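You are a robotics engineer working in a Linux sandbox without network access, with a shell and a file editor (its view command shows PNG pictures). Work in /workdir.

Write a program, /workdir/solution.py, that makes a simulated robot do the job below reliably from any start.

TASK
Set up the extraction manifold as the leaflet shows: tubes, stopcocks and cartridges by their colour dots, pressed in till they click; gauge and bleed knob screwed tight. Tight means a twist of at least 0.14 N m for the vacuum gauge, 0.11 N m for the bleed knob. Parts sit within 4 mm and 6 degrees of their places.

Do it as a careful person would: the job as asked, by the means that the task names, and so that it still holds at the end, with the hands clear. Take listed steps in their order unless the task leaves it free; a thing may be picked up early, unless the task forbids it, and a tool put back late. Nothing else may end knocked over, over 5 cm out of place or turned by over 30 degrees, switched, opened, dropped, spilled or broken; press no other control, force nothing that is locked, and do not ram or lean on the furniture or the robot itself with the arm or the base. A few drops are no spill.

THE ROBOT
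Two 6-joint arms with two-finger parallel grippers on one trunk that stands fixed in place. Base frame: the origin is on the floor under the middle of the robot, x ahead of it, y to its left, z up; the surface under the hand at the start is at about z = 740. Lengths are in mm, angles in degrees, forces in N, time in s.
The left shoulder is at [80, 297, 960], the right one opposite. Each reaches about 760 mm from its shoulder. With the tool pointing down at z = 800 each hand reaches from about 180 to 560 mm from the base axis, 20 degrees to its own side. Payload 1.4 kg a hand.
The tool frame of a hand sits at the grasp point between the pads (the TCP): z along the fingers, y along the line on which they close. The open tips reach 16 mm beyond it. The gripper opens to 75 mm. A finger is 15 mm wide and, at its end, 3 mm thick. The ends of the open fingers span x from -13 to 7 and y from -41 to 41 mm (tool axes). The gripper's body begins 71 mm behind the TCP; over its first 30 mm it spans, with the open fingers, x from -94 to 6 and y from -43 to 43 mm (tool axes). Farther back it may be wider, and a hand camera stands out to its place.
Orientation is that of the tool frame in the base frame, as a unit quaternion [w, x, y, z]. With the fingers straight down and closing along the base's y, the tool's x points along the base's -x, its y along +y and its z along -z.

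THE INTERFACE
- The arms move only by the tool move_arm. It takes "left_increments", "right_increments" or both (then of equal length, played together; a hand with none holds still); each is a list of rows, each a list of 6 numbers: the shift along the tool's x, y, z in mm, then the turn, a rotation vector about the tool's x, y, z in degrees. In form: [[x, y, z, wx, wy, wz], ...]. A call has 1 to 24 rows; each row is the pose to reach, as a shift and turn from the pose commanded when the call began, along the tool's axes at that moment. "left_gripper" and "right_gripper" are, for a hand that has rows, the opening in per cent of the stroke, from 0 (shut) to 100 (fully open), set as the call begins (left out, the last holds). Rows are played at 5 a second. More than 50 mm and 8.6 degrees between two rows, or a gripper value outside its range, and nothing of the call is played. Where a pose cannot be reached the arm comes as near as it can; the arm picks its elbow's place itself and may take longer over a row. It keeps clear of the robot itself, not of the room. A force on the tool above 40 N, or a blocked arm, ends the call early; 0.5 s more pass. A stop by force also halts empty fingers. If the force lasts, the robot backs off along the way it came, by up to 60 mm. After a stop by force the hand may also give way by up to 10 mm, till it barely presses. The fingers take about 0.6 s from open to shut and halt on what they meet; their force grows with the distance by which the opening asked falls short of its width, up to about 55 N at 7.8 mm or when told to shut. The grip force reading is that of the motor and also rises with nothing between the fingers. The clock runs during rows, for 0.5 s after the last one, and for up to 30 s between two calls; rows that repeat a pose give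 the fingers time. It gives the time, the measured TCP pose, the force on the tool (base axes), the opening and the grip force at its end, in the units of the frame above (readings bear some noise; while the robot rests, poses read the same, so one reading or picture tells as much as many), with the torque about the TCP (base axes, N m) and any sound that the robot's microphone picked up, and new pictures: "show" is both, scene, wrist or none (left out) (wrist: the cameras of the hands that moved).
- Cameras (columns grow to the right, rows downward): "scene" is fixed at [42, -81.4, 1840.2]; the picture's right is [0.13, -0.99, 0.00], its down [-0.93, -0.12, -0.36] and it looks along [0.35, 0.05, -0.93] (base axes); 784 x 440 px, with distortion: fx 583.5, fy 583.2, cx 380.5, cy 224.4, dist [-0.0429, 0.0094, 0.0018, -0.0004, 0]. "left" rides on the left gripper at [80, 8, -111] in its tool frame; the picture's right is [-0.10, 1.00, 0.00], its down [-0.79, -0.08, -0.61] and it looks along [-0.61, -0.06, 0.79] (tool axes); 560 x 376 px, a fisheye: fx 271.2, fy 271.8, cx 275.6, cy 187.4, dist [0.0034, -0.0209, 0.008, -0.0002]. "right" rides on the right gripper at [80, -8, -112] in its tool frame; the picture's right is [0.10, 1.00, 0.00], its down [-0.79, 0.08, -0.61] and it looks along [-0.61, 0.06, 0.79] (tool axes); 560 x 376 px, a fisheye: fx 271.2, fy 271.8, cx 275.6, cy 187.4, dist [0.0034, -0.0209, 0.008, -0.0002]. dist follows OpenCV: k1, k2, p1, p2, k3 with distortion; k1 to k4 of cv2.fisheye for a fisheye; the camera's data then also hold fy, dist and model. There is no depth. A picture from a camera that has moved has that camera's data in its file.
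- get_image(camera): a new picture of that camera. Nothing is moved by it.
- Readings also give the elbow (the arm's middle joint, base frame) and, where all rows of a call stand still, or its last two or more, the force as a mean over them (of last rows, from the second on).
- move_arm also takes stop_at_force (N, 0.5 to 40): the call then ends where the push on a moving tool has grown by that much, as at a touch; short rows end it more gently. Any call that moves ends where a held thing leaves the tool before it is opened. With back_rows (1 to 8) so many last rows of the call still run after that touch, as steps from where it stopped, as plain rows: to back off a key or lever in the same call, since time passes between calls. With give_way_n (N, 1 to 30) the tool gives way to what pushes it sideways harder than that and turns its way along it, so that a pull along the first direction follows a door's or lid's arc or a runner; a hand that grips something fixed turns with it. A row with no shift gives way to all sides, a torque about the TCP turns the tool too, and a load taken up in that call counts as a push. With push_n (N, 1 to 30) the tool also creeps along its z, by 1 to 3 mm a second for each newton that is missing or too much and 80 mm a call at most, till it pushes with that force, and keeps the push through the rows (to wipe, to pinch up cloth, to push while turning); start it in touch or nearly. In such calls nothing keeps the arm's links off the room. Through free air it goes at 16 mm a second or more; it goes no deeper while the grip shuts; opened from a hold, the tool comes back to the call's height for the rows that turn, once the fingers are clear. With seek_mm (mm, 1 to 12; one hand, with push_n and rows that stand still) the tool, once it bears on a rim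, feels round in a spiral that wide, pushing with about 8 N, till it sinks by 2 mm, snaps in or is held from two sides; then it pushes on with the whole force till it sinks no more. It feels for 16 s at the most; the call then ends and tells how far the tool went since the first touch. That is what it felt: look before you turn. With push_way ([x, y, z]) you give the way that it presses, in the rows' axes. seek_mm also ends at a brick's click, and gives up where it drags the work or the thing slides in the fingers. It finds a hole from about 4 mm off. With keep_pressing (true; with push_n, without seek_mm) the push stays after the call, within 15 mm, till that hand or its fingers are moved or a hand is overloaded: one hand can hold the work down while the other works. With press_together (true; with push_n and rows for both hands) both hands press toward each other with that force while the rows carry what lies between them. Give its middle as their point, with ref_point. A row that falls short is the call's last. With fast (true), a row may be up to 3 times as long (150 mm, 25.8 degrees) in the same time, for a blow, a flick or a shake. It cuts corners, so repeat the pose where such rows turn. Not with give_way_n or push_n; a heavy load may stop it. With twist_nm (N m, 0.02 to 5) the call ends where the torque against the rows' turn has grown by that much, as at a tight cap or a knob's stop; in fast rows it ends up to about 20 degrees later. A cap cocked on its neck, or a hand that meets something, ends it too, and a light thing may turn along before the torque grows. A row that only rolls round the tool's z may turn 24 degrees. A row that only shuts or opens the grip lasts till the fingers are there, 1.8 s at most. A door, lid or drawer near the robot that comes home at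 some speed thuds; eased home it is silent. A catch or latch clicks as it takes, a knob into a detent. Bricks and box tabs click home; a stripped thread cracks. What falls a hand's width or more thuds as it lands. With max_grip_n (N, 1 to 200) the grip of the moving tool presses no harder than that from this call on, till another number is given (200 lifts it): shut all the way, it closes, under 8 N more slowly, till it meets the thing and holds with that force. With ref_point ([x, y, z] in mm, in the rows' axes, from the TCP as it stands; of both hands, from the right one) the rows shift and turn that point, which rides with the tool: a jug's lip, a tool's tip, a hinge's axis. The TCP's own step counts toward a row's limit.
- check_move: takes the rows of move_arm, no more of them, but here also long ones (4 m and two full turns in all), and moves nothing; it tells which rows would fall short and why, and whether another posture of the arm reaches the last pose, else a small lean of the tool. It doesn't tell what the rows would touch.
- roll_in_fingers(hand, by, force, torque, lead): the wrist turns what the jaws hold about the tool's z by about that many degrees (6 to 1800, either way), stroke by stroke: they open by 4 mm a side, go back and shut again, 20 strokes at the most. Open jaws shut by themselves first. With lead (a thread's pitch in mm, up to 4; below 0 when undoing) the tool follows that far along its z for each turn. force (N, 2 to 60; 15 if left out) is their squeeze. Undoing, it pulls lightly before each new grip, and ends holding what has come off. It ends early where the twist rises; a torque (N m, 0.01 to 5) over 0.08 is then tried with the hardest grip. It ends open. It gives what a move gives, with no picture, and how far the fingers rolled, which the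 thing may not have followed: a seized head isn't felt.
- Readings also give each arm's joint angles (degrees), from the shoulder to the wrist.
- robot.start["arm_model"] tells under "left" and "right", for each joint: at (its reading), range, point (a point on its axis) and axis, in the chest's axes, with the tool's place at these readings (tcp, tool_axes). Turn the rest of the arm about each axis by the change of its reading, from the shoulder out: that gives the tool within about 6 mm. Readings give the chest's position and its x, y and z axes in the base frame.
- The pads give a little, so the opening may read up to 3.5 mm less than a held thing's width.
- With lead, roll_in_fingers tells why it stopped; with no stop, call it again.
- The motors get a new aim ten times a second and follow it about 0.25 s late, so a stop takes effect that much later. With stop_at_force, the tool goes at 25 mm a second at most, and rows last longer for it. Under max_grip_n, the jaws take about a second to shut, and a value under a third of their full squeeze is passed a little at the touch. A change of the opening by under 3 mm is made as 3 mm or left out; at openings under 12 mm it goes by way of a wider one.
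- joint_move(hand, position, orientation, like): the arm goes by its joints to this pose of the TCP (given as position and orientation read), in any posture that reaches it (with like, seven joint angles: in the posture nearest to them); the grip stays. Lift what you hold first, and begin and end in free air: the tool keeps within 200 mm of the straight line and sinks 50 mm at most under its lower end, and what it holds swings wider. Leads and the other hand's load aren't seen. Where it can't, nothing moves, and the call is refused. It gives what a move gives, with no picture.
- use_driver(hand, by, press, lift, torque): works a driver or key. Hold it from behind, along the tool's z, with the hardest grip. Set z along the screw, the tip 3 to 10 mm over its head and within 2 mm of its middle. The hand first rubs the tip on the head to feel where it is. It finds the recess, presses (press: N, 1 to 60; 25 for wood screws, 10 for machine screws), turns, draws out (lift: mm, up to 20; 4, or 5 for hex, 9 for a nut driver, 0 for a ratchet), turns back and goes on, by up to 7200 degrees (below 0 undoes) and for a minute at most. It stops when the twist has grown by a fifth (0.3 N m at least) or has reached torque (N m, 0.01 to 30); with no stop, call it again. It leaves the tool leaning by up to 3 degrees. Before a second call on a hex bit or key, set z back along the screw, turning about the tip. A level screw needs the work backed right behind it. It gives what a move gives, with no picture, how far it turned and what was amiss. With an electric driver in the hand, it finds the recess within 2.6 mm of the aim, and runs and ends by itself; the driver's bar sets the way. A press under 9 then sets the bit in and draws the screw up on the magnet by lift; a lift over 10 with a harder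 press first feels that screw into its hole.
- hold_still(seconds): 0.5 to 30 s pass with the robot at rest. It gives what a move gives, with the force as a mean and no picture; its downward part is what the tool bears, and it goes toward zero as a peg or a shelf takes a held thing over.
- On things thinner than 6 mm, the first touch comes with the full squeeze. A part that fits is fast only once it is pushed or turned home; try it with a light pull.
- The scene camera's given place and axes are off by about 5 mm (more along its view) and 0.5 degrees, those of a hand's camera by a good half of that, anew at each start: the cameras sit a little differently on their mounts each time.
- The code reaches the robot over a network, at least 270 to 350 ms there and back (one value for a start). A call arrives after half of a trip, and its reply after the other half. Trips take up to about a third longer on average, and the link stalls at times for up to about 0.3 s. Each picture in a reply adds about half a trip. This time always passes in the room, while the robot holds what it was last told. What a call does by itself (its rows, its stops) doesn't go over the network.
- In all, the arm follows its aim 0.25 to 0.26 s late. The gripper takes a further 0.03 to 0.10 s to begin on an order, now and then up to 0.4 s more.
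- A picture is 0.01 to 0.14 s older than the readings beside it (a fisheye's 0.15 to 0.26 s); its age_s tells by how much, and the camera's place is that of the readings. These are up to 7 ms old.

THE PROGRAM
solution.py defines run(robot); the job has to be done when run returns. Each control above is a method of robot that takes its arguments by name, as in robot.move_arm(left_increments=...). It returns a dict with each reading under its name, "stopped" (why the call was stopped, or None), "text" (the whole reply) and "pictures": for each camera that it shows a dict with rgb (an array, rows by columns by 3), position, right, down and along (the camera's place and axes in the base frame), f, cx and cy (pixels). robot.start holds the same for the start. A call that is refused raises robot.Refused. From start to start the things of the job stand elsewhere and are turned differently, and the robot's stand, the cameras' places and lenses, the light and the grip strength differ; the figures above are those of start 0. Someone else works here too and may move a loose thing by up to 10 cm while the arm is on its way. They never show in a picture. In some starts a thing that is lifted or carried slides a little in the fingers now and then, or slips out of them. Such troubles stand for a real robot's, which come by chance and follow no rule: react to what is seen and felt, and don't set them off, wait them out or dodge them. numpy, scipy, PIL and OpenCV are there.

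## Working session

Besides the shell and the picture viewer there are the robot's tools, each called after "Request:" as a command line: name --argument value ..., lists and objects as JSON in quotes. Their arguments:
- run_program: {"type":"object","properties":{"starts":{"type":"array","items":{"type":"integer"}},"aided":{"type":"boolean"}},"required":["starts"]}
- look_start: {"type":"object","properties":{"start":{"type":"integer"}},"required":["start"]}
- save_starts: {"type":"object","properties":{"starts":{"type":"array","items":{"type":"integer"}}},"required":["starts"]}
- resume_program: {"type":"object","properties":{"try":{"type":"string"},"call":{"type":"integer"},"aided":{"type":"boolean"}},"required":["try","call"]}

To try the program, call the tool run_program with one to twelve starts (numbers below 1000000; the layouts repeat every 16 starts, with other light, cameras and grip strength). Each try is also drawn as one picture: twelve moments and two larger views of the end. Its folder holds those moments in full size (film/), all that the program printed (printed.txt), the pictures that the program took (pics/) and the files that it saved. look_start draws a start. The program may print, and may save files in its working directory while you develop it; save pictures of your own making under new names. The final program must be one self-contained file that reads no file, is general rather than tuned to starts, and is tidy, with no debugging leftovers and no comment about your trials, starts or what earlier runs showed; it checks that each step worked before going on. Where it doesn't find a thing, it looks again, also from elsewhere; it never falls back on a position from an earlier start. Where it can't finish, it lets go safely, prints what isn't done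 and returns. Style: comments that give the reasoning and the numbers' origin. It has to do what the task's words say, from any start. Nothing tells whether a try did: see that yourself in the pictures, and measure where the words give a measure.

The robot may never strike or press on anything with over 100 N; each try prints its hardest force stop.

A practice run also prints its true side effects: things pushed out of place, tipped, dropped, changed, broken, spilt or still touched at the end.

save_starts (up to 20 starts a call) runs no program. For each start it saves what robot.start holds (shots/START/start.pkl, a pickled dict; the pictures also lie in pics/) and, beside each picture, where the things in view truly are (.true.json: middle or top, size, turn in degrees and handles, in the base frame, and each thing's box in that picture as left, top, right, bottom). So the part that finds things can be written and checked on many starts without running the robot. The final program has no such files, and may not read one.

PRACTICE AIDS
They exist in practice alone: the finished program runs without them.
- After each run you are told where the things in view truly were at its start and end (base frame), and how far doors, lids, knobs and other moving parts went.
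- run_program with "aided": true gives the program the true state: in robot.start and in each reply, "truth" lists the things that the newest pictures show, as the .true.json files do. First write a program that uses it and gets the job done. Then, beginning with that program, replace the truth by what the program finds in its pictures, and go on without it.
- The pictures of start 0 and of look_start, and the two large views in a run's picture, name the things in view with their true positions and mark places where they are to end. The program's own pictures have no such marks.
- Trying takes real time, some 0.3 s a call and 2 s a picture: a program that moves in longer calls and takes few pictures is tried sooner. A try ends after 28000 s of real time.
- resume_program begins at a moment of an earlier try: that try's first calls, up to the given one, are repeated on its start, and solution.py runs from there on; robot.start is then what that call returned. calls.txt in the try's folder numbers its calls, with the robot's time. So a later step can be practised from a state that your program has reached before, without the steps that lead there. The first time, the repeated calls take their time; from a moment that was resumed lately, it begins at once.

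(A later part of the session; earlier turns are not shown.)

```bash
cd /workdir; cat src/f_plan.py
```

```text
# ---------------------------------------------------------------- planning grips

# Round parts: the width between the pads, the width to open for, and places to hold them: the
# height in the part, how far beyond the TCP it lies (the tips end at 16), and a cost.
ROUND_GRIPS = {'tube': (16, 16, ((90, 7, 0), (93, 9, 1), (70, 5, 2), (88, 11, 3), (50, 11, 4))),
               'cartridge': (15.6, 21, ((45, 6, 0), (36, 8, 1), (70, 4, 4), (45, 11, 3), (58, 11, 4), (25, 11, 4),
                                        (45, 13, 6), (68, 13, 7))),
               'stopcock': (12, 12, ((29, 7, 0), (31, 11, 3))), 'plug': (11.4, 11.4, ((20, 9, 0), (21, 12, 3))),
               'gauge': (42, 42, ((30, 4, 0), (30, 9, 1), (37, 4, 2), (34, 11, 3))),
               'knob': (26, 26, ((22, 8, 0), (25, 9, 1), (22, 11, 2), (18, 11, 3)))}
# The fingers open by twice the hand's usual miss on each side, at the least.
SLACK = 3.0
# Costs rank plans by their risk: an easy carry has about 7, and a stop on the way adds this much.
STOPOVER = 12.0


@functools.cache
def grips(kind):
    """All grips on a kind of thing, each with the tool's pose in the thing's frame.

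    Grips that end in the same hold share their key: those that differ by a spin of a round thing,
    and those that are tilted against the lid's bar, which squares itself to the pads.
    """
    if kind == 'rack':
        rows = [(azimuth, lean, 0, 0, 97, 4, width, width + 8, 8 * (width > 6) + abs(lean - 15) / 30)
                for azimuth, width in ((90, 6), (270, 6), (0, 30), (180, 30)) for lean in range(-60, 76, 5)]
    elif kind == 'lid':
        rows = [(azimuth, lean, tilt, x, 32 + tip_drop(lean, 9) + 0.28 * abs(tilt), 9, 24, 34 - abs(tilt) / 2.5,
                 (x / 12) ** 2 + abs(lean) / 15 + abs(tilt))
                for azimuth in (0, 180) for lean in range(-20, 56, 5) for x in (0, -12, 12, -24, 24) for tilt in (0, -7, 7, -14, 14)]
    else:
        width, span, places = ROUND_GRIPS[kind]
        # A stopcock has ten flats, and turns in the fingers unless two of them meet the pads.
        azimuths = range(0, 360, 9 if kind == 'stopcock' else 10)
        rows = [(azimuth, lean, tilt, 0, height, beyond, width, span + abs(tilt) / 3,
                 cost + min(abs(lean - 20) / 15, 4) + abs(tilt) / 4 + 3 * (kind == 'stopcock' and azimuth % 36 > 0))
                for lean in range(-180, 180, 5) for height, beyond, cost in places
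                for tilt in (range(-30, 31, 10) if kind in VALVE_HOLES and abs(lean) < 75 else (0, -13, 13)[:1 + 2 * (beyond > 12)])
                for azimuth in azimuths]
    azimuth, lean, tilt, x, height, beyond, width, span, cost = np.array(rows, float).T
    axes = turn(2, azimuth) @ turn(0, tilt) @ turn(1, 180 - lean)
    key = np.arange(len(rows)) // (36 if kind in SPINNING else 5 if kind == 'lid' else 1)
    return SimpleNamespace(frame=pose(np.column_stack([x, 0 * x, height]), axes) @ pose(np.outer(-beyond, EZ)),
                           lean=lean, tilt=tilt, height=height, width=width, span=span, cost=cost, key=key)


def tip_drop(lean, beyond):
    """How far the tips' lowest corner is under a point on the tool's axis."""
    return 7.5 * abs(np.sin(np.radians(lean))) + (16 - beyond) * np.cos(np.radians(lean))


def clearance(hand, joints, gap, solids, load=None, within=25.0):
    """How far the arm, and the balls of its load in the tool's frame, are from the solids."""
    frames = links(hand, joints)
    parts = [(frames[6], part) for part in (*hand_balls(hand, round(gap)), load) if part is not None]
    for T, part in parts + [(frames[k], part) for k, part in ARM_BALLS.items()]:
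        gaps = solids.distance(apply(T, part[:, :3]), max(within, 0) + part[:, 3].max() + 1)
        within = min(within, (gaps - part[:, 3]).min())
    return within


def rough_clearance(hand, poses, gaps, solids):
    """The same for many tool poses at once, from the hand's corners alone."""
    corners = [(7.5, 2.7, 16), (-7, 2.7, 16), (7.5, 13, -24), (-39, 13, -24), (-23, 6.5, -4), (-58, 26, -47), (7.5, 26, -47)]
    fixed = [(x, y, z, 3) for x in (-94, -44, 6) for y in (-43, 0, 43) for z in (-62, -92) if x == -94 or y and z == -62]
    fixed = np.array(fixed + [(-OFFSET, 0, -180, 38), (84, -8 * SIDE[hand], -117, 26)])
    fingers = corners + np.outer(gaps / 2, EY)[:, None]
    points = np.concatenate([fingers, fingers * (1, -1, 1), np.tile(fixed[:, :3], (len(poses), 1, 1))], 1)
    points = points @ poses[:, :3, :3].transpose(0, 2, 1) + poses[:, None, :3, 3]
    radii = np.r_[np.zeros(2 * len(corners)), fixed[:, 3]]
    return np.min([(solids.distance(points[:, some].reshape(-1, 3), 8 + radii[some].max()).reshape(len(poses), -1)
                    - radii[some]).min(1) for some in (radii < 5, radii > 5)], 0).clip(max=8)


def strain(joints):
    """A cost for postures near the joints' ends or with the elbow nearly straight."""
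    twisted = np.abs(joints[..., 5]) + np.abs(joints[..., 4] - 90)
    return 4 * (np.maximum(0, 1 - leeway(joints) / 20) ** 2).sum(-1) + twisted / 60


def tightness(room):
    return 20 / (np.maximum(room, -1.9) + 2)


class Site:
    """A pose in which a thing is taken or put, and the grips that a hand can use there.

    The pose is given in the frame of the seat, if there is one; the thing sits `depth` deep in it.
    """

    def __init__(self, world, thing, seat, local, depth=0.0):
        self.thing, self.seat, self.local, self.depth = thing, seat, local, depth
        self.at, self.lift = self.place(), max(depth + 15, 30)
        self.others, self.own = world.obstacles([thing]), Solids(thing.solids(self.at))
        self.table, self.bad_luck, self.guesses, self.checked = grips(thing.kind), world.bad_luck, {}, {}

    def place(self):
        return self.local if self.seat is None else self.seat.pose @ self.local

    def hover(self, frame):
        """The height over a grip from which the tips are well above the thing."""
        return max(self.lift, self.own.high[:, 2].max() + 14 - apply(self.at @ frame, (0, 0, 16))[2])

    def awkward(self, poses):
        return 8 * np.abs(poses[..., 2, 1]) + self.bad_luck(poses)

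    def guess(self, hand):
        """A hopeful cost of each grip, from the joints and the hand's corners."""
        if hand not in self.guesses:
            _, slope, rise = (self.at[2, :3] @ self.table.frame[:, :3, :3]).T
            may_tilt = self.thing.kind != 'lid' or self.at[2, 2] < 0.997
            some = np.flatnonzero((rise < -0.25) & (np.abs(slope) < 0.52) & (may_tilt | (self.table.tilt == 0)))
            poses = self.at @ self.table.frame[some]
            low, high = posture(hand, poses), posture(hand, raised(poses, self.lift))
            able = np.minimum(leeway(low), leeway(high)).min(1) > 3
            some, costs = some[able], np.full(len(slope), np.inf)
            if len(some):
                room = rough_clearance(hand, poses[able], self.table.span[some] + 2 * SLACK, self.others)
                costs[some] = (np.where(room > 0.8, tightness(room), np.inf) + strain(low[able]) + strain(high[able]) / 2
                               + self.awkward(poses[able]) + self.table.cost[some] / 2)
            self.guesses[hand] = costs.reshape(self.table.key[-1] + 1, -1)
        return self.guesses[hand]

    def cost(self, hand, frame, gap, least=0.8):
        """The cost of the open hand's way straight down to a grip; endless if it has less room than asked."""
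        heights = [height for height in (0, 8, 18, 30, 50, 75, 100) if height < self.hover(frame) - 4]
        way = posture(hand, pose(np.outer(heights + [self.hover(frame)], EZ)) @ self.at @ frame)
        room = 8.0 if leeway(way).min() > 1.5 + least else -np.inf
        for joints in way:
            if room < least or clearance(hand, joints, gap, self.own, within=2) < least:
                return np.inf
            room = clearance(hand, joints, gap, self.others, within=room)
        cost = tightness(room) + strain(way[0]) + strain(way[-1]) / 2 + self.awkward(self.at @ frame)
        if self.seat is None:
            eye = apply(links(hand, way[-1])[6], camera_place(hand))
            cost += 3 * screened((self.own.low.min(0) + self.own.high.max(0))[None] / 2, eye, self.others, -2, 25)[0]
        return cost if room >= least else np.inf

    def best(self, hand, key):
        """The cost and number of the best grip with this key."""
        if (hand, key) not in self.checked:
            guesses, best = self.guess(hand)[key], (np.inf, 0)
            for k in np.argsort(guesses)[:8]:
                if guesses[k] < best[0] - 0.5:
                    number = key * len(guesses) + k
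                    cost = self.cost(hand, self.table.frame[number], self.table.span[number] + 2 * SLACK)
                    best = min(best, (cost + self.table.cost[number] / 2, number))
            self.checked[hand, key] = best
        return self.checked[hand, key]

    def opening(self, hand, frame, span):
        """As wide as the fingers can open here without coming much nearer to anything."""
        narrow = self.cost(hand, frame, span + 2 * SLACK, -1.5)
        wider = [span + 2 * slack for slack in (8, 6, 4.5)]
        return next((gap for gap in wider if self.cost(hand, frame, gap, -1.5) < narrow + 0.7), span + 2 * SLACK)

    def spin_for(self, hand, hold, span):
        """The cost and the spin of the best way to put the thing here as it now lies in the hand."""
        spins = spun(2, np.arange(0, 360 if self.thing.kind in SPINNING else 1, 5.0))
        poses = self.at @ spins @ inverse(hold)
        joints, gap, best = posture(hand, poses), span + 2 * SLACK, (np.inf, 0)
        guesses = (tightness(rough_clearance(hand, poses, np.full(len(poses), gap), self.others)) + 1.5 * strain(joints)
                   + self.awkward(poses) + np.where(leeway(joints).min(1) > 0, 0, np.inf))
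        for k in np.argsort(guesses):
            if guesses[k] < best[0] - 0.3:
                best = min(best, (self.cost(hand, spins[k] @ inverse(hold), gap, -1.5), k))
        return best[0], spins[best[1]]


def transfer(start, end):
    """The best way to carry a thing from one site to another in one grip: cost, hand, grip's number."""
    guesses = np.array([start.guess(hand).min(1) + end.guess(hand).min(1) for hand in HANDS])
    best = np.inf, HANDS[0], 0
    for count, cell in enumerate(np.argsort(guesses, axis=None)[:120]):
        # The longer the search has gone on, the more a grip must promise to be worth a check.
        if guesses.flat[cell] >= best[0] - count / 8:
            break
        hand, key = HANDS[cell // guesses.shape[1]], cell % guesses.shape[1]
        cost, number = start.best(hand, key)
        if cost < best[0]:
            best = min(best, (cost + end.best(hand, key)[0], hand, number))
    return best


def best_stroke(site):
    """The grip from which a hand turns a valve part farthest: hand, tool's pose in the part, angle."""
    table, ranked = site.table, []
    usable = (table.lean % 10 == 0) & (np.abs(table.lean - 15) < 50) & (table.tilt == 0)
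    for hand, key in itertools.product(HANDS, np.unique(table.key[usable & np.isin(table.height, (25, 30))])):
        costs, frames = site.guess(hand)[key].copy(), table.frame[table.key == key]
        gap = table.span[table.key == key][0] + 2 * SLACK
        for k in np.flatnonzero(np.isfinite(costs)):
            if clearance(hand, posture(hand, site.at @ frames[k]), gap, site.others, within=5) < 3.5:
                costs[k] = np.inf
        for k in np.flatnonzero(np.isfinite(costs)):
            worst = np.maximum.accumulate(costs[k - np.arange(15)])
            # Gripping and letting go take as long as turning by 60 degrees and back.
            merits = 100 * np.arange(15) / (np.arange(15) + 6) - 1.5 * worst - 20 * frames[k][2, 0] ** 2
            ranked.append((merits.max(), hand, frames[k], gap, 10 * merits.argmax()))
    for _, hand, frame_, gap, angle in sorted(ranked, key=lambda entry: -entry[0]):
        if angle >= 20 and np.isfinite(site.cost(hand, frame_, gap)):
            return hand, frame_, angle
    raise Trouble(f'no hand can turn the {site.thing.name}')


# ---------------------------------------------------------------- planning ways

# All joints but the first, with the hand drawn in and high over everything on the bench.
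TUCKED = (5, 100, 55, 90, 0)


def cheapest_chain(costs, true_cost, rounds):
    """The cheapest chain from node 0 to node 1. The costs are hopes: only promising legs are checked."""
    checked = set()
    for _ in range(rounds):
        before = dijkstra(costs, indices=1, return_predecessors=True)[1]
        if before[0] < 0:
            break
        chain = [0]
        while chain[-1] != 1:
            chain.append(before[chain[-1]])
        fresh = [leg for leg in zip(chain, chain[1:]) if leg not in checked]
        if not fresh:
            return chain
        for leg in fresh:
            checked.add(leg)
            costs[leg] = costs[leg[::-1]] = true_cost(*leg)
            if np.isinf(costs[leg]):
                break
    return None


def bench_room(world, thing):
    """A function that tells how far points of the bench are from other things and from its edges."""
    cells = np.stack(np.meshgrid(np.arange(*AREA[0], 4.0), np.arange(*AREA[1], 4.0), BENCH, indexing='ij'), -1)[:, :, 0]
    solids = Solids([s for t in world.placed([thing]) for s in t.solids()])
    room = np.min([solids.distance(cells.reshape(-1, 3) + height * EZ, 70) for height in (5, 25)], 0)
    # The bench is known to reach a little beyond where things stood on it.
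    inside = np.minimum(cells[..., :2] - world.borders[0], world.borders[1] - cells[..., :2]).min(-1)
    room = np.minimum(room.reshape(cells.shape[:2]), np.minimum(inside + 40, cells[..., 0] - 195))

    def lookup(points):
        index = np.clip(np.rint((points[..., :2] - cells[0, 0, :2]) / 4).astype(int), 0, np.array(room.shape) - 1)
        return room[index[..., 0], index[..., 1]]

    return lookup


def footprint(thing, at):
    points = skin(thing.solids(at))[:, :2]
    return points[np.unique(np.rint(points / 12), axis=0, return_index=True)[1]]


def free_holes(world, thing):
    """Sites in the holes of the tray, and for a tube of the rack, in which nothing stands."""
    rows = {'tube': ('tube', 'cartridge'), 'cartridge': ('tube', 'cartridge'), 'stopcock': ('stopcock',), 'plug': ('stopcock',)}
    holes = [(world.tray, (x, *TRAY_ROWS[row][:2]), TRAY_TOP) for row in rows.get(thing.kind, ())
             for x in TRAY_X[:5 + (row == 'stopcock')]]
    holes += [(world.rack, (x, 0, 4), RACK_TOP) for x in PORTS.values() if thing.kind == 'tube']
    taken = np.array([t.pose[:3, 3] for t in world.placed()])
    return [Site(world, thing, seat, spun(2, angle, place), rim - place[2]) for seat, place, rim in holes
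            if np.linalg.norm(taken - apply(seat.pose, place), axis=1).min() > 10
            for angle in ([0] if thing.kind in SPINNING else range(0, 360, 90))]


def free_spots(world, thing):
    """Sites on the open bench: handy for the one arm, for the other, for both, and near the thing."""
    room, sites = bench_room(world, thing), []
    spots = np.stack(np.meshgrid(np.arange(220, 600, 15.0), np.arange(-600, 600, 15.0), BENCH), -1).reshape(-1, 3)
    awkward = [np.abs(np.linalg.norm((spots - shoulder(hand))[:, :2], axis=1) - 360) for hand in HANDS]
    wishes = awkward + [2 * np.maximum(*awkward), np.minimum(*awkward) + np.linalg.norm(spots - thing.pose[:3, 3], axis=1)]
    for rest in RESTS.get(thing.kind, [pose()])[:2]:
        for angle in [0] if thing.kind in SPINNING and rest[2, 2] > 0.9 else range(0, 360, 30):
            free = room(spots[:, None, :2] + footprint(thing, spun(2, angle) @ rest)).min(1)
            for k in {np.argmin(wish + np.abs(spots[:, 1]) / 10 + 3000 / np.maximum(free, 0.1)) for wish in wishes}:
                if free[k] > 12:
                    sites.append(Site(world, thing, None, spun(2, angle, spots[k]) @ rest))
    return sites


def route(world, start, goals):
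    """The first leg of the best chain of carries to one of the goals: hand, grip's number, site."""
    legs = {}

    def true_cost(a, b):
        if b != 1 and (a, b) not in legs:
            legs[a, b] = transfer(sites[a], sites[b])
        return 1 if b == 1 else legs[a, b][0] + STOPOVER

    # Node 1 stands for all goals. Stopovers are only looked at if no single carry is good enough.
    for stopovers in (False, True):
        sites = [start, start] + goals
        if stopovers:
            sites += free_holes(world, start.thing) + (free_spots(world, start.thing) if start.seat is None else [])
        guesses = np.array([np.concatenate([site.guess(hand).min(1) for hand in HANDS]) for site in sites])
        costs = np.array([(guesses + row).min(1) for row in guesses]) + STOPOVER
        costs[1] = costs[:, 1] = [1 if site in goals else np.inf for site in sites]
        chain = cheapest_chain(costs, true_cost, 40)
        if chain and (stopovers or legs[0, chain[1]][0] < STOPOVER + 10):
            return *legs[0, chain[1]][1:], sites[chain[1]]
    return None


def drag_grips():
    """Ways to pull the lid along the bench: the tool's pose in the lid, whether it hooks, a cost."""
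    for azimuth, x, lean, tilt in itertools.product((0, 180), (0, -45, 45, -95, 95), range(-20, 51, 10), (0, -12, 12)):
        axes = turn(2, azimuth) @ turn(0, tilt) @ turn(1, 180 - lean)
        place = x, 0, 31.5 + tip_drop(lean, 9) + 0.28 * abs(tilt)
        yield pose(place, axes) @ pose((0, 0, -9)), False, abs(x) / 30 + abs(lean) / 15 + abs(tilt) / 2
    # Open fingers hook behind the bar with the corners on the camera's side, which reaches farthest.
    for azimuth, x, lean in itertools.product((90, -90), (0, -20, 20), range(0, 56, 5)):
        corner = x, np.sign(azimuth) * (17 + 9 * np.tan(np.radians(lean))), 33
        yield tool_pose(corner, azimuth, lean) @ pose((-7.5, 0, -16)), True, 1 + abs(x) / 10 + (lean / 16) ** 2


def best_drag(world, site):
    """A straight pull that brings the lid nearest to easy reach: hand, tool's pose in it, hook, shift."""
    room, foot = bench_room(world, site.thing), footprint(site.thing, site.at)
    least = min(10, room(foot).min() - 3)
    grid = np.stack(np.meshgrid(*[np.arange(-30, 31)] * 2, 0, indexing='ij'), -1)[:, :, 0]
    shifts = 10 * grid @ site.at[:3, :3].T
    free = room(shifts[:, :, None, :2] + foot).min(2) > least
    radius = np.min([np.linalg.norm((site.at[:3, 3] + shifts - shoulder(hand))[..., :2], axis=2) for hand in HANDS], 0)
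    # What is left to do from each place; a place that only leads on to a good one counts as good too.
    left = np.where(free, np.maximum(radius - 420, 0), np.inf)
    for _ in range(40):
        left = np.where(free, np.minimum(left, minimum_filter(left, 3) + 2), np.inf)
    rays = np.arange(1, 26)[:, None] * spokes(24)[:, None]
    cells = tuple(np.rint(rays[..., k] + 30).astype(int) for k in (0, 1))
    shifts, gains, ranked = 10 * rays @ site.at[:3, :3].T, left[30, 30] - left[cells], []
    for hand, (frame_, hook, cost) in itertools.product(HANDS, drag_grips()):
        gap = 60 if hook else 32
        if leeway(posture(hand, site.at @ frame_)).min() > 3 and np.isfinite(site.cost(hand, frame_, gap, 0.5)):
            joints = posture(hand, pose(shifts) @ site.at @ frame_)
            able = free[cells] & (leeway(joints).min(2) > 3)
            if hook:
                able &= unit(rays) @ unit(frame_[:3, 0] * (1, 1, 0)) > 0.95
            # A pull that misses the lid's middle tends to turn it.
            lever = np.abs(np.cross(frame_[:3, 3], unit(rays))[..., 2])
            merits = np.where(np.logical_and.accumulate(able, 1), gains, -np.inf)
            for ray, k in enumerate(merits.argmax(1)):
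                if merits[ray, k] > 10:
                    ranked.append((merits[ray, k] - 5 * cost - lever[ray, k] / 3, hand, frame_, hook, gap, shifts[ray, k]))
    for _, hand, frame_, hook, gap, shift in sorted(ranked, key=lambda entry: -entry[0]):
        way = posture(hand, pose(np.outer(np.linspace(0, 1, 12), shift)) @ site.at @ frame_)
        if all(clearance(hand, joints, gap, site.others, within=4) > 3 for joints in way):
            return hand, frame_, hook, shift
    return None


def sweep(hand, start, end):
    """About how far the hand's outermost points go, and how far it turns, between two postures."""
    tools = [links(hand, start + (end - start) * share)[6] for share in np.linspace(0, 1, 5)]
    corners = np.array([apply(T, [(0, 0, 16), (100, 0, -120), (-90, 0, -70)]) for T in tools])
    return (4 * np.linalg.norm(np.diff(corners, axis=0), axis=2).max(),
            4 * max(apart(A, B)[1] for A, B in zip(tools, tools[1:])))


def harm_of_a_fall(world, thing, hold):
    """A function of tool poses: how bad it is if the thing falls there. Worst is high up or over the tank."""
    large = [t for t in world.placed([world.leaflet]) if t.kind not in RESTS or t.seat]
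    T, half, _ = block((-118, 118), (-45, 45), (0, TANK_RIM))
    solids = Solids(FURNITURE[:2] + [s for t in large for s in t.solids()] + [(world.tank.pose @ T, half, 0)])
    cells = np.moveaxis(np.mgrid[0:1000:8, -1000:1000:8], 0, -1)
    heights = maximum_filter(solids.top(cells) - BENCH, 7 if thing.kind in RESTS else 3)
    own = Solids(thing.solids(pose()))
    corners = apply(hold, list(itertools.product(*zip(own.low.min(0), own.high.max(0)))))

    def harm(poses):
        points = corners @ np.swapaxes(poses[..., :3, :3], -1, -2) + poses[..., None, :3, 3]
        index = np.clip(np.rint((points[..., :2] - cells[0, 0]) / 8).astype(int), 0, np.array(heights.shape) - 1)
        return 1.5 * ((points[..., 2].min(-1) - BENCH) / 100) ** 2 + heights[index[..., 0], index[..., 1]].max(-1) / 25

    return harm


def find_way(hand, start, end, gap, solids, opening=None, load=None, harm=None):
    """Postures that lead from one to the other in straight joint moves, clear of the solids.

    The shortest chain through a few postures above both ends is tried; a leg that comes too near
    to something is struck out. The margin shrinks toward the ends, to what they have themselves.
    The fingers take their new opening as the last leg begins. A load goes low over the open bench
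    where it can, as a person would carry glassware.
    """
    def room(joints, gaps):
        return min(clearance(hand, joints, some, solids, load, 50) for some in gaps)

    def spare(joints, gaps):
        place = links(hand, joints)[6][:3, 3]
        return room(joints, gaps) - min(margin, *[own - 1 + growth * np.linalg.norm(place - T[:3, 3]) for T, own in ends])

    def true_cost(a, b):
        length, share = sweep(hand, vias[a], vias[b])[0] + 1, 0.0
        while share < 1:
            gaps = [gap] if b != 1 or opening is None else [opening] + [gap] * bool(share * length < 60)
            free = spare(vias[a] + (vias[b] - vias[a]) * share, gaps)
            if free < 0:
                return np.inf
            share += max(free, 5) / length
        return costs[a, b]

    ends = [(links(hand, joints)[6], room(joints, [some])) for joints, some in ((start, gap), (end, opening or gap))]
    high, low = [np.r_[joints[0], TUCKED] for joints in (start, end)], []
    for (T, _), height, back in itertools.product(ends, (35, 70, 120, 180, 250), (0, 0.6, 1.5)):
        inward = unit((shoulder(hand) - T[:3, 3]) * (1, 1, 0))
        high.append(posture(hand, pose(height * (EZ + back * inward)) @ T))
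    lowest, highest = sorted(T[2, 3] + 15 for T, _ in ends)
    for share, level, radius in itertools.product((0, 0.5, 1), (lowest, highest + 10), (80, 170)) if harm else ():
        T = links(hand, start + (end - start) * share)[6]
        low += list(posture(hand, pose(radius * spokes(8, share) + (level - T[2, 3]) * EZ) @ T))
    random = np.random.default_rng(0)
    for nodes, margin, growth, extra in [(high + low, 22, 0.12, 0)] * bool(low) + [(high, 22, 0.12, 0), (high, 12, 0.12, 1), (high, 5, 0.02, 2)]:
        vias = np.vstack([nodes] + [nodes + random.normal(0, (6, 6, 6, 15, 15, 25), np.shape(nodes)) for _ in range(extra)])
        vias = np.vstack([start, end] + [via for via in np.clip(vias, LIMITS[:, 0] + 4, LIMITS[:, 1] - 4) if spare(via, [gap]) > 0])
        costs = np.linalg.norm((vias[:, None] - vias) * (8, 8, 7, 4, 3, 2), axis=2) + 30
        if harm:
            poses = links(hand, np.moveaxis(np.linspace(vias[:, None], vias[None], 9), -1, 0))[6]
            harms = harm(poses)
            costs += 100 + (np.linalg.norm(np.diff(poses[..., :3, 3], axis=0), axis=-1) * (harms[1:] + harms[:-1]) / 2).sum(0)
        chain = cheapest_chain(costs, true_cost, 400)
        if chain:
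            return vias[chain]
    raise Trouble('there is no free way for the arm')
```

```bash
cd /workdir; cat src/h_scout.py
```

```text
# ---------------------------------------------------------------- finding things

# The large things, and how well each tells the camera's pose.
LANDMARKS = {'tank': 1.0, 'tray': 1.0, 'rack': 1.0, 'lid': 1.2, 'stand': 0.3, 'leaflet': 0.2}
# The merit that a thing in good view reaches and that other things taken for it do not.
CONVINCING = dict(tank=110, tray=150, rack=105, lid=135, stand=68, leaflet=52,
                  gauge=34, knob=18, cartridge=18, tube=18, stopcock=12, plug=12)
# The survey: rings round the shoulder (radius, lean) and the first joint's angles on each. At 990
# the hand is over all but the leaflet, which stands beyond the outer ring.
TOUR = ((210, 0, (-45, 5, 55)), (310, 5, (45, 15, -15, -45)), (400, 22, (-25, 5, 35)))
PARKED = np.array([-50, *TUCKED])


class Sighting:
    """A place at which a view seems to show a thing."""

    def __init__(self, thing, view, fit, start):
        self.view, self.fit, self.start = view, fit, start
        self.share, self.count = fit.last['share'], fit.last['count']
        # An edge that is found counts for it, one that is missing a little less against it.
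        self.merit = self.count * (1.6 - 0.6 / self.share)
        self.pose = nudged(start, fit.change(1))
        self.middle = apply(self.pose, thing.edges[:, POINT].mean(0))
        # The valve parts are nearly as round as balls; it is the brass stem that tells how they lie.
        if thing.kind in VALVE_HOLES:
            stem = apply(inverse(view.camera()) @ self.pose, np.outer((2, 5.5, 9), EZ))
            self.merit += 5 * fit.picture.is_colour(fit.picture.project(stem), 'yellow').sum()
        # Between two poses of one thing, missing edges weigh more; and one askew has more freedom to fit.
        self.rank = self.merit * self.share ** 2 * (1 if thing.rests(start) else 0.75)


class Scout:
    """Moves the arms through free air and keeps the world up to date from their pictures."""

    def __init__(self, robot):
        self.world = World()
        self.belief = Belief(self.world)
        self.arms = {hand: Arm(robot, hand, self.belief) for hand in HANDS}

    def offer(self, fit, edges, at, spread, screens, least):
        origin = pose(at[:3, 3])
        return fit.add(moved(inverse(origin) @ at, edges), origin, spread, screens=screens, least=least)

    def match(self, view, focus=()):
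        """Fit the known things to a view and learn from it. Gives the fit and the things seen."""
        world, belief, hand = self.world, self.belief, view.arm.hand
        belief.arrive(hand, view.joints)
        picture, tool, camera = view.picture(), view.tool(), inverse(view.camera())
        fit = Fit(picture, tool, view.arm.mount, 1.3 * belief.spread(hand, view.joints))
        screens = world.screens(more=view.load.solids(tool @ view.hold, False) if view.load else ())
        shown = {}
        for thing in world.placed():
            points = apply(camera @ thing.pose, thing.edges[:, POINT])
            if thing.seat is None and (thing in focus or thing.kind not in RESTS):
                shown[thing] = (picture.shows(points) & (np.linalg.norm(points, axis=1) < 600)).mean()
        seen = {}
        # Large things in full view come first: they are hard to mistake, and narrow the search.
        for thing in sorted(shown, key=lambda t: -shown[t] * LANDMARKS.get(t.kind, 0)):
            if shown[thing] > 0.2:
                belief.loosen(thing, np.array([0.2, 0.2, 0, 0, 0, 0.1]) * (thing is not world.tank))
                spread = 1.3 * belief.spread(thing) + (0.4, 0.4, 0.2, 0.1, 0.1, 0.3)
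                # The gauge's steel mirrors the bench, so half of its outline may not show.
                least = 0.43 if thing is world.gauge else 0.58
                number = self.offer(fit, world.edges(thing, focus), thing.pose, spread, screens, least)
                if number:
                    seen[thing], thing.missed = number, 0
                elif thing.kind in LANDMARKS and fit.last['share'] < 0.4 and fit.last['shown'] > 0.7 * CONVINCING[thing.kind]:
                    thing.missed += 1
        if seen:
            belief.learn(hand, view.joints, fit, seen)
        if view.load:
            self.match_load(view, picture)
        return fit, seen

    def match_load(self, view, picture):
        """See how a thing lies in the hand: between flat pads it can slide, swing about the closing line and roll.

        A large slide is only believed if it explains the picture clearly better than a small one.
        """
        arm, thing, grasp, best, least = view.arm, view.load, view.arm.grasp, None, 0
        pads = spun(1, heading(grasp[[2, 0], 2]), (0, 0, 8))
        edges, roll = moved(inverse(pads) @ grasp, thing.edges), 8 if thing.kind == 'stopcock' else 0.7
        # Anything may lie behind a held thing, so its pale parts can as well be the darker side of an edge.
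        edges[edges[:, TINT].min(1) > 0, EITHER] = 1
        screens = self.world.screens(more=thing.solids(view.tool() @ grasp, False))
        # A thing that was gripped askew may or may not have squared itself to the pads.
        askew = 1 + 35 * abs(grasp[1, 2])
        for spread in ((1.2, 0.5, 0.7, askew, 2.5, roll), (4, 0.5, 4, askew, 8, roll)):
            fit = Fit(picture, view.tool(), arm.mount, [0] * 6)
            if fit.add(edges, pads, spread, True, screens, 0.4, view.gap) and fit.last['count'] > least:
                best, arm.hold = fit, fit.pose(1) @ inverse(pads) @ grasp
                arm.grasp = arm.hold if least else grasp
            least = 1.25 * fit.last['count'] + 4
        return best

    def sight(self, view, thing, start):
        """Match a thing near a pose in one view. Gives a sighting, or None."""
        world, fit = self.world, Fit(view.picture(), view.tool(), view.arm.mount, [0.1] * 3 + [0.01] * 3)
        # What the camera's pose may be off by shows as a thing that floats or leans.
        doubt = self.belief.spread(view.arm.hand, view.joints) + 3 * (not thing.rests(start))
        spread = [4, 4, 2 + doubt[:3].max(), *[0.5 + doubt[3:].max()] * 2, 8 if thing.kind in RESTS else 2.5]
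        screens = world.screens([thing] + world.riders(thing), thing.solids(start, False))
        return self.offer(fit, world.edges(thing), start, spread, screens, 0.38) and Sighting(thing, view, fit, start)

    def scan(self, view, thing, area=AREA):
        """Search a view for a thing. Gives sightings, the best first."""
        world, picture, camera = self.world, view.picture(), view.camera()
        taken = Solids([s for t in world.placed([thing] + world.riders(thing)) for s in t.solids(clear=t is not world.tank)])
        edges, ground, starts = world.edges(thing), world.ground(area, thing), []
        dotted = thing in (world.rack, world.lid)
        for rest in RESTS.get(thing.kind, [pose()]):
            if thing.kind in RESTS:
                headings = [0] if abs(rest[2, 2]) > 0.9 else range(0, 360, 9)
            else:
                headings = range(-135, -45, 2) if thing is world.leaflet else range(0, 360, 4)
            starts += candidates(picture, camera, edges, thing.marks()[::1 + dotted], rest, ground, taken, headings)
        if dotted and thing.astray:
            starts += candidates_askew(picture, camera, edges, thing.marks())
        sightings = [self.sight(view, thing, start) for start in starts]
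        return sorted(filter(None, sightings), key=lambda sighting: -sighting.rank)

    def accept(self, thing, sighting):
        view, flat = sighting.view, thing.rests(sighting.start)
        self.world.put(thing, sighting.start)
        thing.seat, thing.astray = None, False
        self.belief.loosen(thing, (40, 40, 0.3, 0.1, 0.1, 10) if flat else (40, 40, 10, 5, 5, 10), kept=0)
        self.belief.arrive(view.arm.hand, view.joints)
        self.belief.learn(view.arm.hand, view.joints, sighting.fit, {thing: 1})
        thing.depth = 0.0 if flat else self.world.sunk(thing)

    def settle(self, thing, site, spin):
        """Note that a thing now stands at a site. The rack and the lid have play in the tank, so they stay their own."""
        self.world.put(thing, site.place() @ spin)
        thing.seat, thing.depth, thing.astray = None if thing.kind in LANDMARKS else site.seat, site.depth, False
        self.belief.loosen(thing, (1.2, 1.2, 1, 0.1, 0.1, 0.4) if site.seat else (3, 3, 0.3, 0.1, 0.1, 3), kept=0)

    def travel(self, arm, end, opening=None):
        """Move an arm to a posture or a pose, after the other one has got out of the way."""
        for other in self.arms.values():
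            if other is not arm and np.abs(other.joints - PARKED).max() > 10 and end is not PARKED:
                self.travel(other, PARKED)
        end = posture(arm.hand, end) if end.ndim == 2 else end
        opening = None if arm.load else opening
        load = (skin(arm.load.solids(arm.hold)), harm_of_a_fall(self.world, arm.load, arm.hold)) if arm.load else ()
        way = find_way(arm.hand, posture(arm.hand, arm.place()), end, arm.gap, self.world.obstacles(), opening, *load)
        arm.refuge = 0.0
        for k, joints in enumerate(way[1:], 2):
            arm.swing(joints, opening=opening if k == len(way) else None)
        arm.refuge = arm.place()[2, 3]

    def tour(self, move):
        """Pictures of the whole bench from both hands."""
        views = []
        for arm in (self.arms['right'], self.arms['left']):
            for radius, lean, swings in TOUR:
                for swing in swings:
                    joints = posture(arm.hand, tool_pose(shoulder(arm.hand) + (radius, 0, 30), 0, lean))
                    move(arm, np.r_[swing, joints[1:]], opening=STROKE)
                    views.append(arm.view())
            move(arm, PARKED)
        return views

    def look_at(self, point, skip=0):
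        """Point a hand at a spot from close by; `skip` passes over the views that were best."""
        options, solids, screens = [], self.world.obstacles(more=self.world.fallen()), self.world.screens()
        glass = Solids(self.world.tank.solids() if self.world.tank.pose is not None else [])
        for hand, aside, lean, distance in itertools.product(HANDS, range(-90, 91, 30), (0, 20, 40), (100, 150, 220)):
            T = tool_pose(point, heading(point - shoulder(hand)) + aside, lean) @ pose((0, 0, -distance))
            joints, eye = posture(hand, T), apply(T, self.arms[hand].mount[:3, 3])
            if leeway(joints).min() > 5 and clearance(hand, joints, STROKE, solids) > 20:
                hidden = [screened(point[None], eye, some, 0, 25)[0] for some in (screens, glass)]
                options.append((strain(joints) + distance / 25 + abs(lean - 25) / 15 + 20 * hidden[0] + 3 * hidden[1], hand, T))
        chosen = []
        for _, hand, T in sorted(options, key=lambda option: option[0]):
            if all(apart(T, other)[1] > 45 for _, other in chosen):
                chosen.append((hand, T))
        if len(chosen) <= skip:
            raise Trouble('no hand can look there')
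        hand, T = chosen[skip]
        self.travel(self.arms[hand], T, STROKE)
        return self.arms[hand].view()

    def inspect(self, thing, point, radius):
        """Look for a thing round a spot from close by, and take it into the world if it is there.

        From one side a small thing can look the same in two poses, so unless one pose stands out,
        there are more views and each pose is judged by all of them.
        """
        area = [(max(middle - radius, low), min(middle + radius, high)) for middle, (low, high) in zip(point, AREA)]
        point = np.array([*point[:2], BENCH + (20 if thing.kind in RESTS else 80)])
        views, starts, need = [], [], CONVINCING[thing.kind]
        for skip in range(4 if thing.astray else 3):
            try:
                views.append(self.look_at(point, skip))
            except Trouble:
                continue
            self.match(views[-1])
            starts += [sighting.start for sighting in self.scan(views[-1], thing, area)[:4]]
            rows = [list(filter(None, (self.sight(view, thing, start) for view in views))) for start in starts]
            rows = [(sum(s.rank for s in row), sum(s.merit for s in row), max(row, key=lambda s: s.rank)) for row in rows if row]
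            rank, merit, best = max(rows, key=lambda row: row[0], default=(0, 0, None))
            if merit > need / 2:
                point = best.middle
                plain = best.share > 0.78 and all(other < 0.6 * rank or max(apart(s.pose, best.pose)) < 20 for other, _, s in rows)
                if merit > (1 if plain else 1.4) * need and (plain or len(views) > 1):
                    self.accept(thing, best)
                    for view in views:
                        self.match(view, [thing])
                    return True
            elif skip and not thing.astray:
                break
        return False

    def search(self, thing, views):
        """Find a thing in the views of a tour: whatever looks like it gets a closer look."""
        doubtful, tried = [], []

        def holds(sighting):
            if any(np.linalg.norm(sighting.middle - other) < 25 for other in tried):
                return False
            tried.append(sighting.middle)
            return self.inspect(thing, sighting.middle, 50 if thing.kind in RESTS else 170)

        def support(sighting):
            return sum(s.merit ** 2 for s in doubtful if np.linalg.norm(s.middle - sighting.middle) < 12)

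        for view in views:
            for sighting in self.scan(view, thing)[:2]:
                if sighting.merit >= 0.8 * CONVINCING[thing.kind] and sighting.share > 0.75 and holds(sighting):
                    return
                doubtful.append(sighting)
        if not any(len(tried) < 8 and holds(sighting) for sighting in sorted(doubtful, key=support, reverse=True)):
            raise Trouble(f'the {thing.name} is not to be seen')

    def confirm(self, arm, thing):
        """Check from the hand's picture that a thing, or the tray that it stands in, has not been moved."""
        loose = thing if thing.seat is None else thing.seat
        seen = self.match(arm.view(), [thing])[1]
        if not (loose in seen or loose is self.world.tank or loose.depth or loose.vouched):
            before, loose.astray = loose.pose, True
            self.relocate(loose)
            # Found at the same place, it is only hard to see from here.
            loose.vouched = apart(before, loose.pose)[0] < 6
            raise Trouble(f'the {loose.name} was not seen where it had been')

    def stands_in(self, site):
        """Whether a picture shows the site's thing standing there."""
        thing = site.thing
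        fit = self.match(self.look_at(site.own.high.max(0) * EZ + site.at[:3, 3] * (1, 1, 0)))[0]
        screens = self.world.screens(more=thing.solids(site.place(), False))
        return bool(self.offer(fit, thing.edges, site.place(), (1, 1, 2, 2, 2, 2), screens, 0.6))

    def relocate(self, thing, sites=()):
        """Find a thing again: in a hole that it may have dropped into, near its last place, or anywhere."""
        middle = apply(thing.pose, thing.edges[:, POINT].mean(0))
        for arm in self.arms.values():
            arm.withdraw()
        for site in sites:
            if site.seat and np.hypot(*(thing.pose - site.at)[:2, 3]) < 15 and self.stands_in(site):
                self.settle(thing, site, pose())
                return
        if not self.inspect(thing, middle, 140 if thing.kind in RESTS else 250):
            views = self.tour(self.travel)
            for view in views:
                self.match(view)
            self.search(thing, views)

    def catch_up(self):
        """Find large things again that two pictures in a row should have shown: someone may have moved them."""
        for thing in self.world.placed():
            if thing.missed > 1 and not thing.depth and thing is not self.world.leaflet:
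                self.inspect(thing, thing.pose[:3, 3], 250)
                # If it is only hard to see, this is not to happen after every other picture.
                thing.missed = -6

    def read_tray(self, views):
        """Tell by their bands' colours which parts stand in which holes of the tray."""
        world = self.world
        holes = [(kind, world.tray.pose @ pose((x, y, z))) for kind, (y, z, _) in TRAY_ROWS.items() for x in TRAY_X]
        screens = world.screens(more=[s for kind, T in holes for s in Thing(kind).solids(T)])
        votes, counts = np.zeros((len(holes), len(COLOURS))), np.full(len(holes), 1e-6)
        for view in views:
            picture, camera = view.picture(), view.camera()
            for k, (kind, T) in enumerate(holes):
                radius, low, high = BANDS[kind]
                toward = heading(camera[:3, 3] - T[:3, 3])
                band = np.array([T[:3, 3] + turn(2, toward + side) @ (radius, 0, z)
                                 for side in (-35, 0, 35) for z in np.linspace(low + 2, high - 2, 4)])
                seen = apply(inverse(camera), band[~screened(band, camera[:3, 3], screens)])
                seen = seen[picture.shows(seen) & (np.linalg.norm(seen, axis=1) < 450)]
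                votes[k] += [picture.is_colour(picture.project(seen), colour).sum() for colour in COLOURS]
                counts[k] += len(seen)
        shares = votes / counts[:, None]
        for row, kind in enumerate(TRAY_ROWS):
            table = shares[6 * row:6 * row + 6].T
            for part, colour, hole in zip(world.parts[kind], *linear_sum_assignment(-table)):
                part.paint(COLOURS[colour])
                if table[colour, hole] > 0.3:
                    part.pose, part.seat = holes[6 * row + hole][1], world.tray
        world.plug.pose, world.plug.seat = holes[12 + shares[12:].max(1).argmin()][1], world.tray
        for part in world.riders(world.tray):
            part.depth = TRAY_TOP - (part.pose - world.tray.pose)[2, 3]
        world.stocked = True

    def survey(self):
        world = self.world
        self.arms['left'].swing(PARKED)
        views = self.tour(lambda arm, joints, **options: arm.swing(joints, **options))
        for arm in self.arms.values():
            arm.calibrate([view for view in views if view.arm is arm])
        large, best = [getattr(world, kind) for kind in LANDMARKS], {}
        for view in views:
            self.match(view)
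            for thing in large:
                for sighting in self.scan(view, thing)[:1] if thing.pose is None else ():
                    if sighting.merit >= CONVINCING[thing.kind] and sighting.share > 0.8:
                        self.accept(thing, sighting)
                    elif thing not in best or sighting.merit > best[thing].merit:
                        best[thing] = sighting
        if world.leaflet.pose is None and world.leaflet in best:
            self.accept(world.leaflet, best[world.leaflet])
        for view in views:
            self.match(view)
        for thing in large:
            if thing.pose is None:
                self.search(thing, views)
        close = self.look_at(apply(world.tray.pose, (0, -10, 100)))
        self.match(close)
        self.read_tray(views + [close])
        for thing in world.things:
            if thing.pose is None:
                self.search(thing, views)
        world.mark_borders()
```

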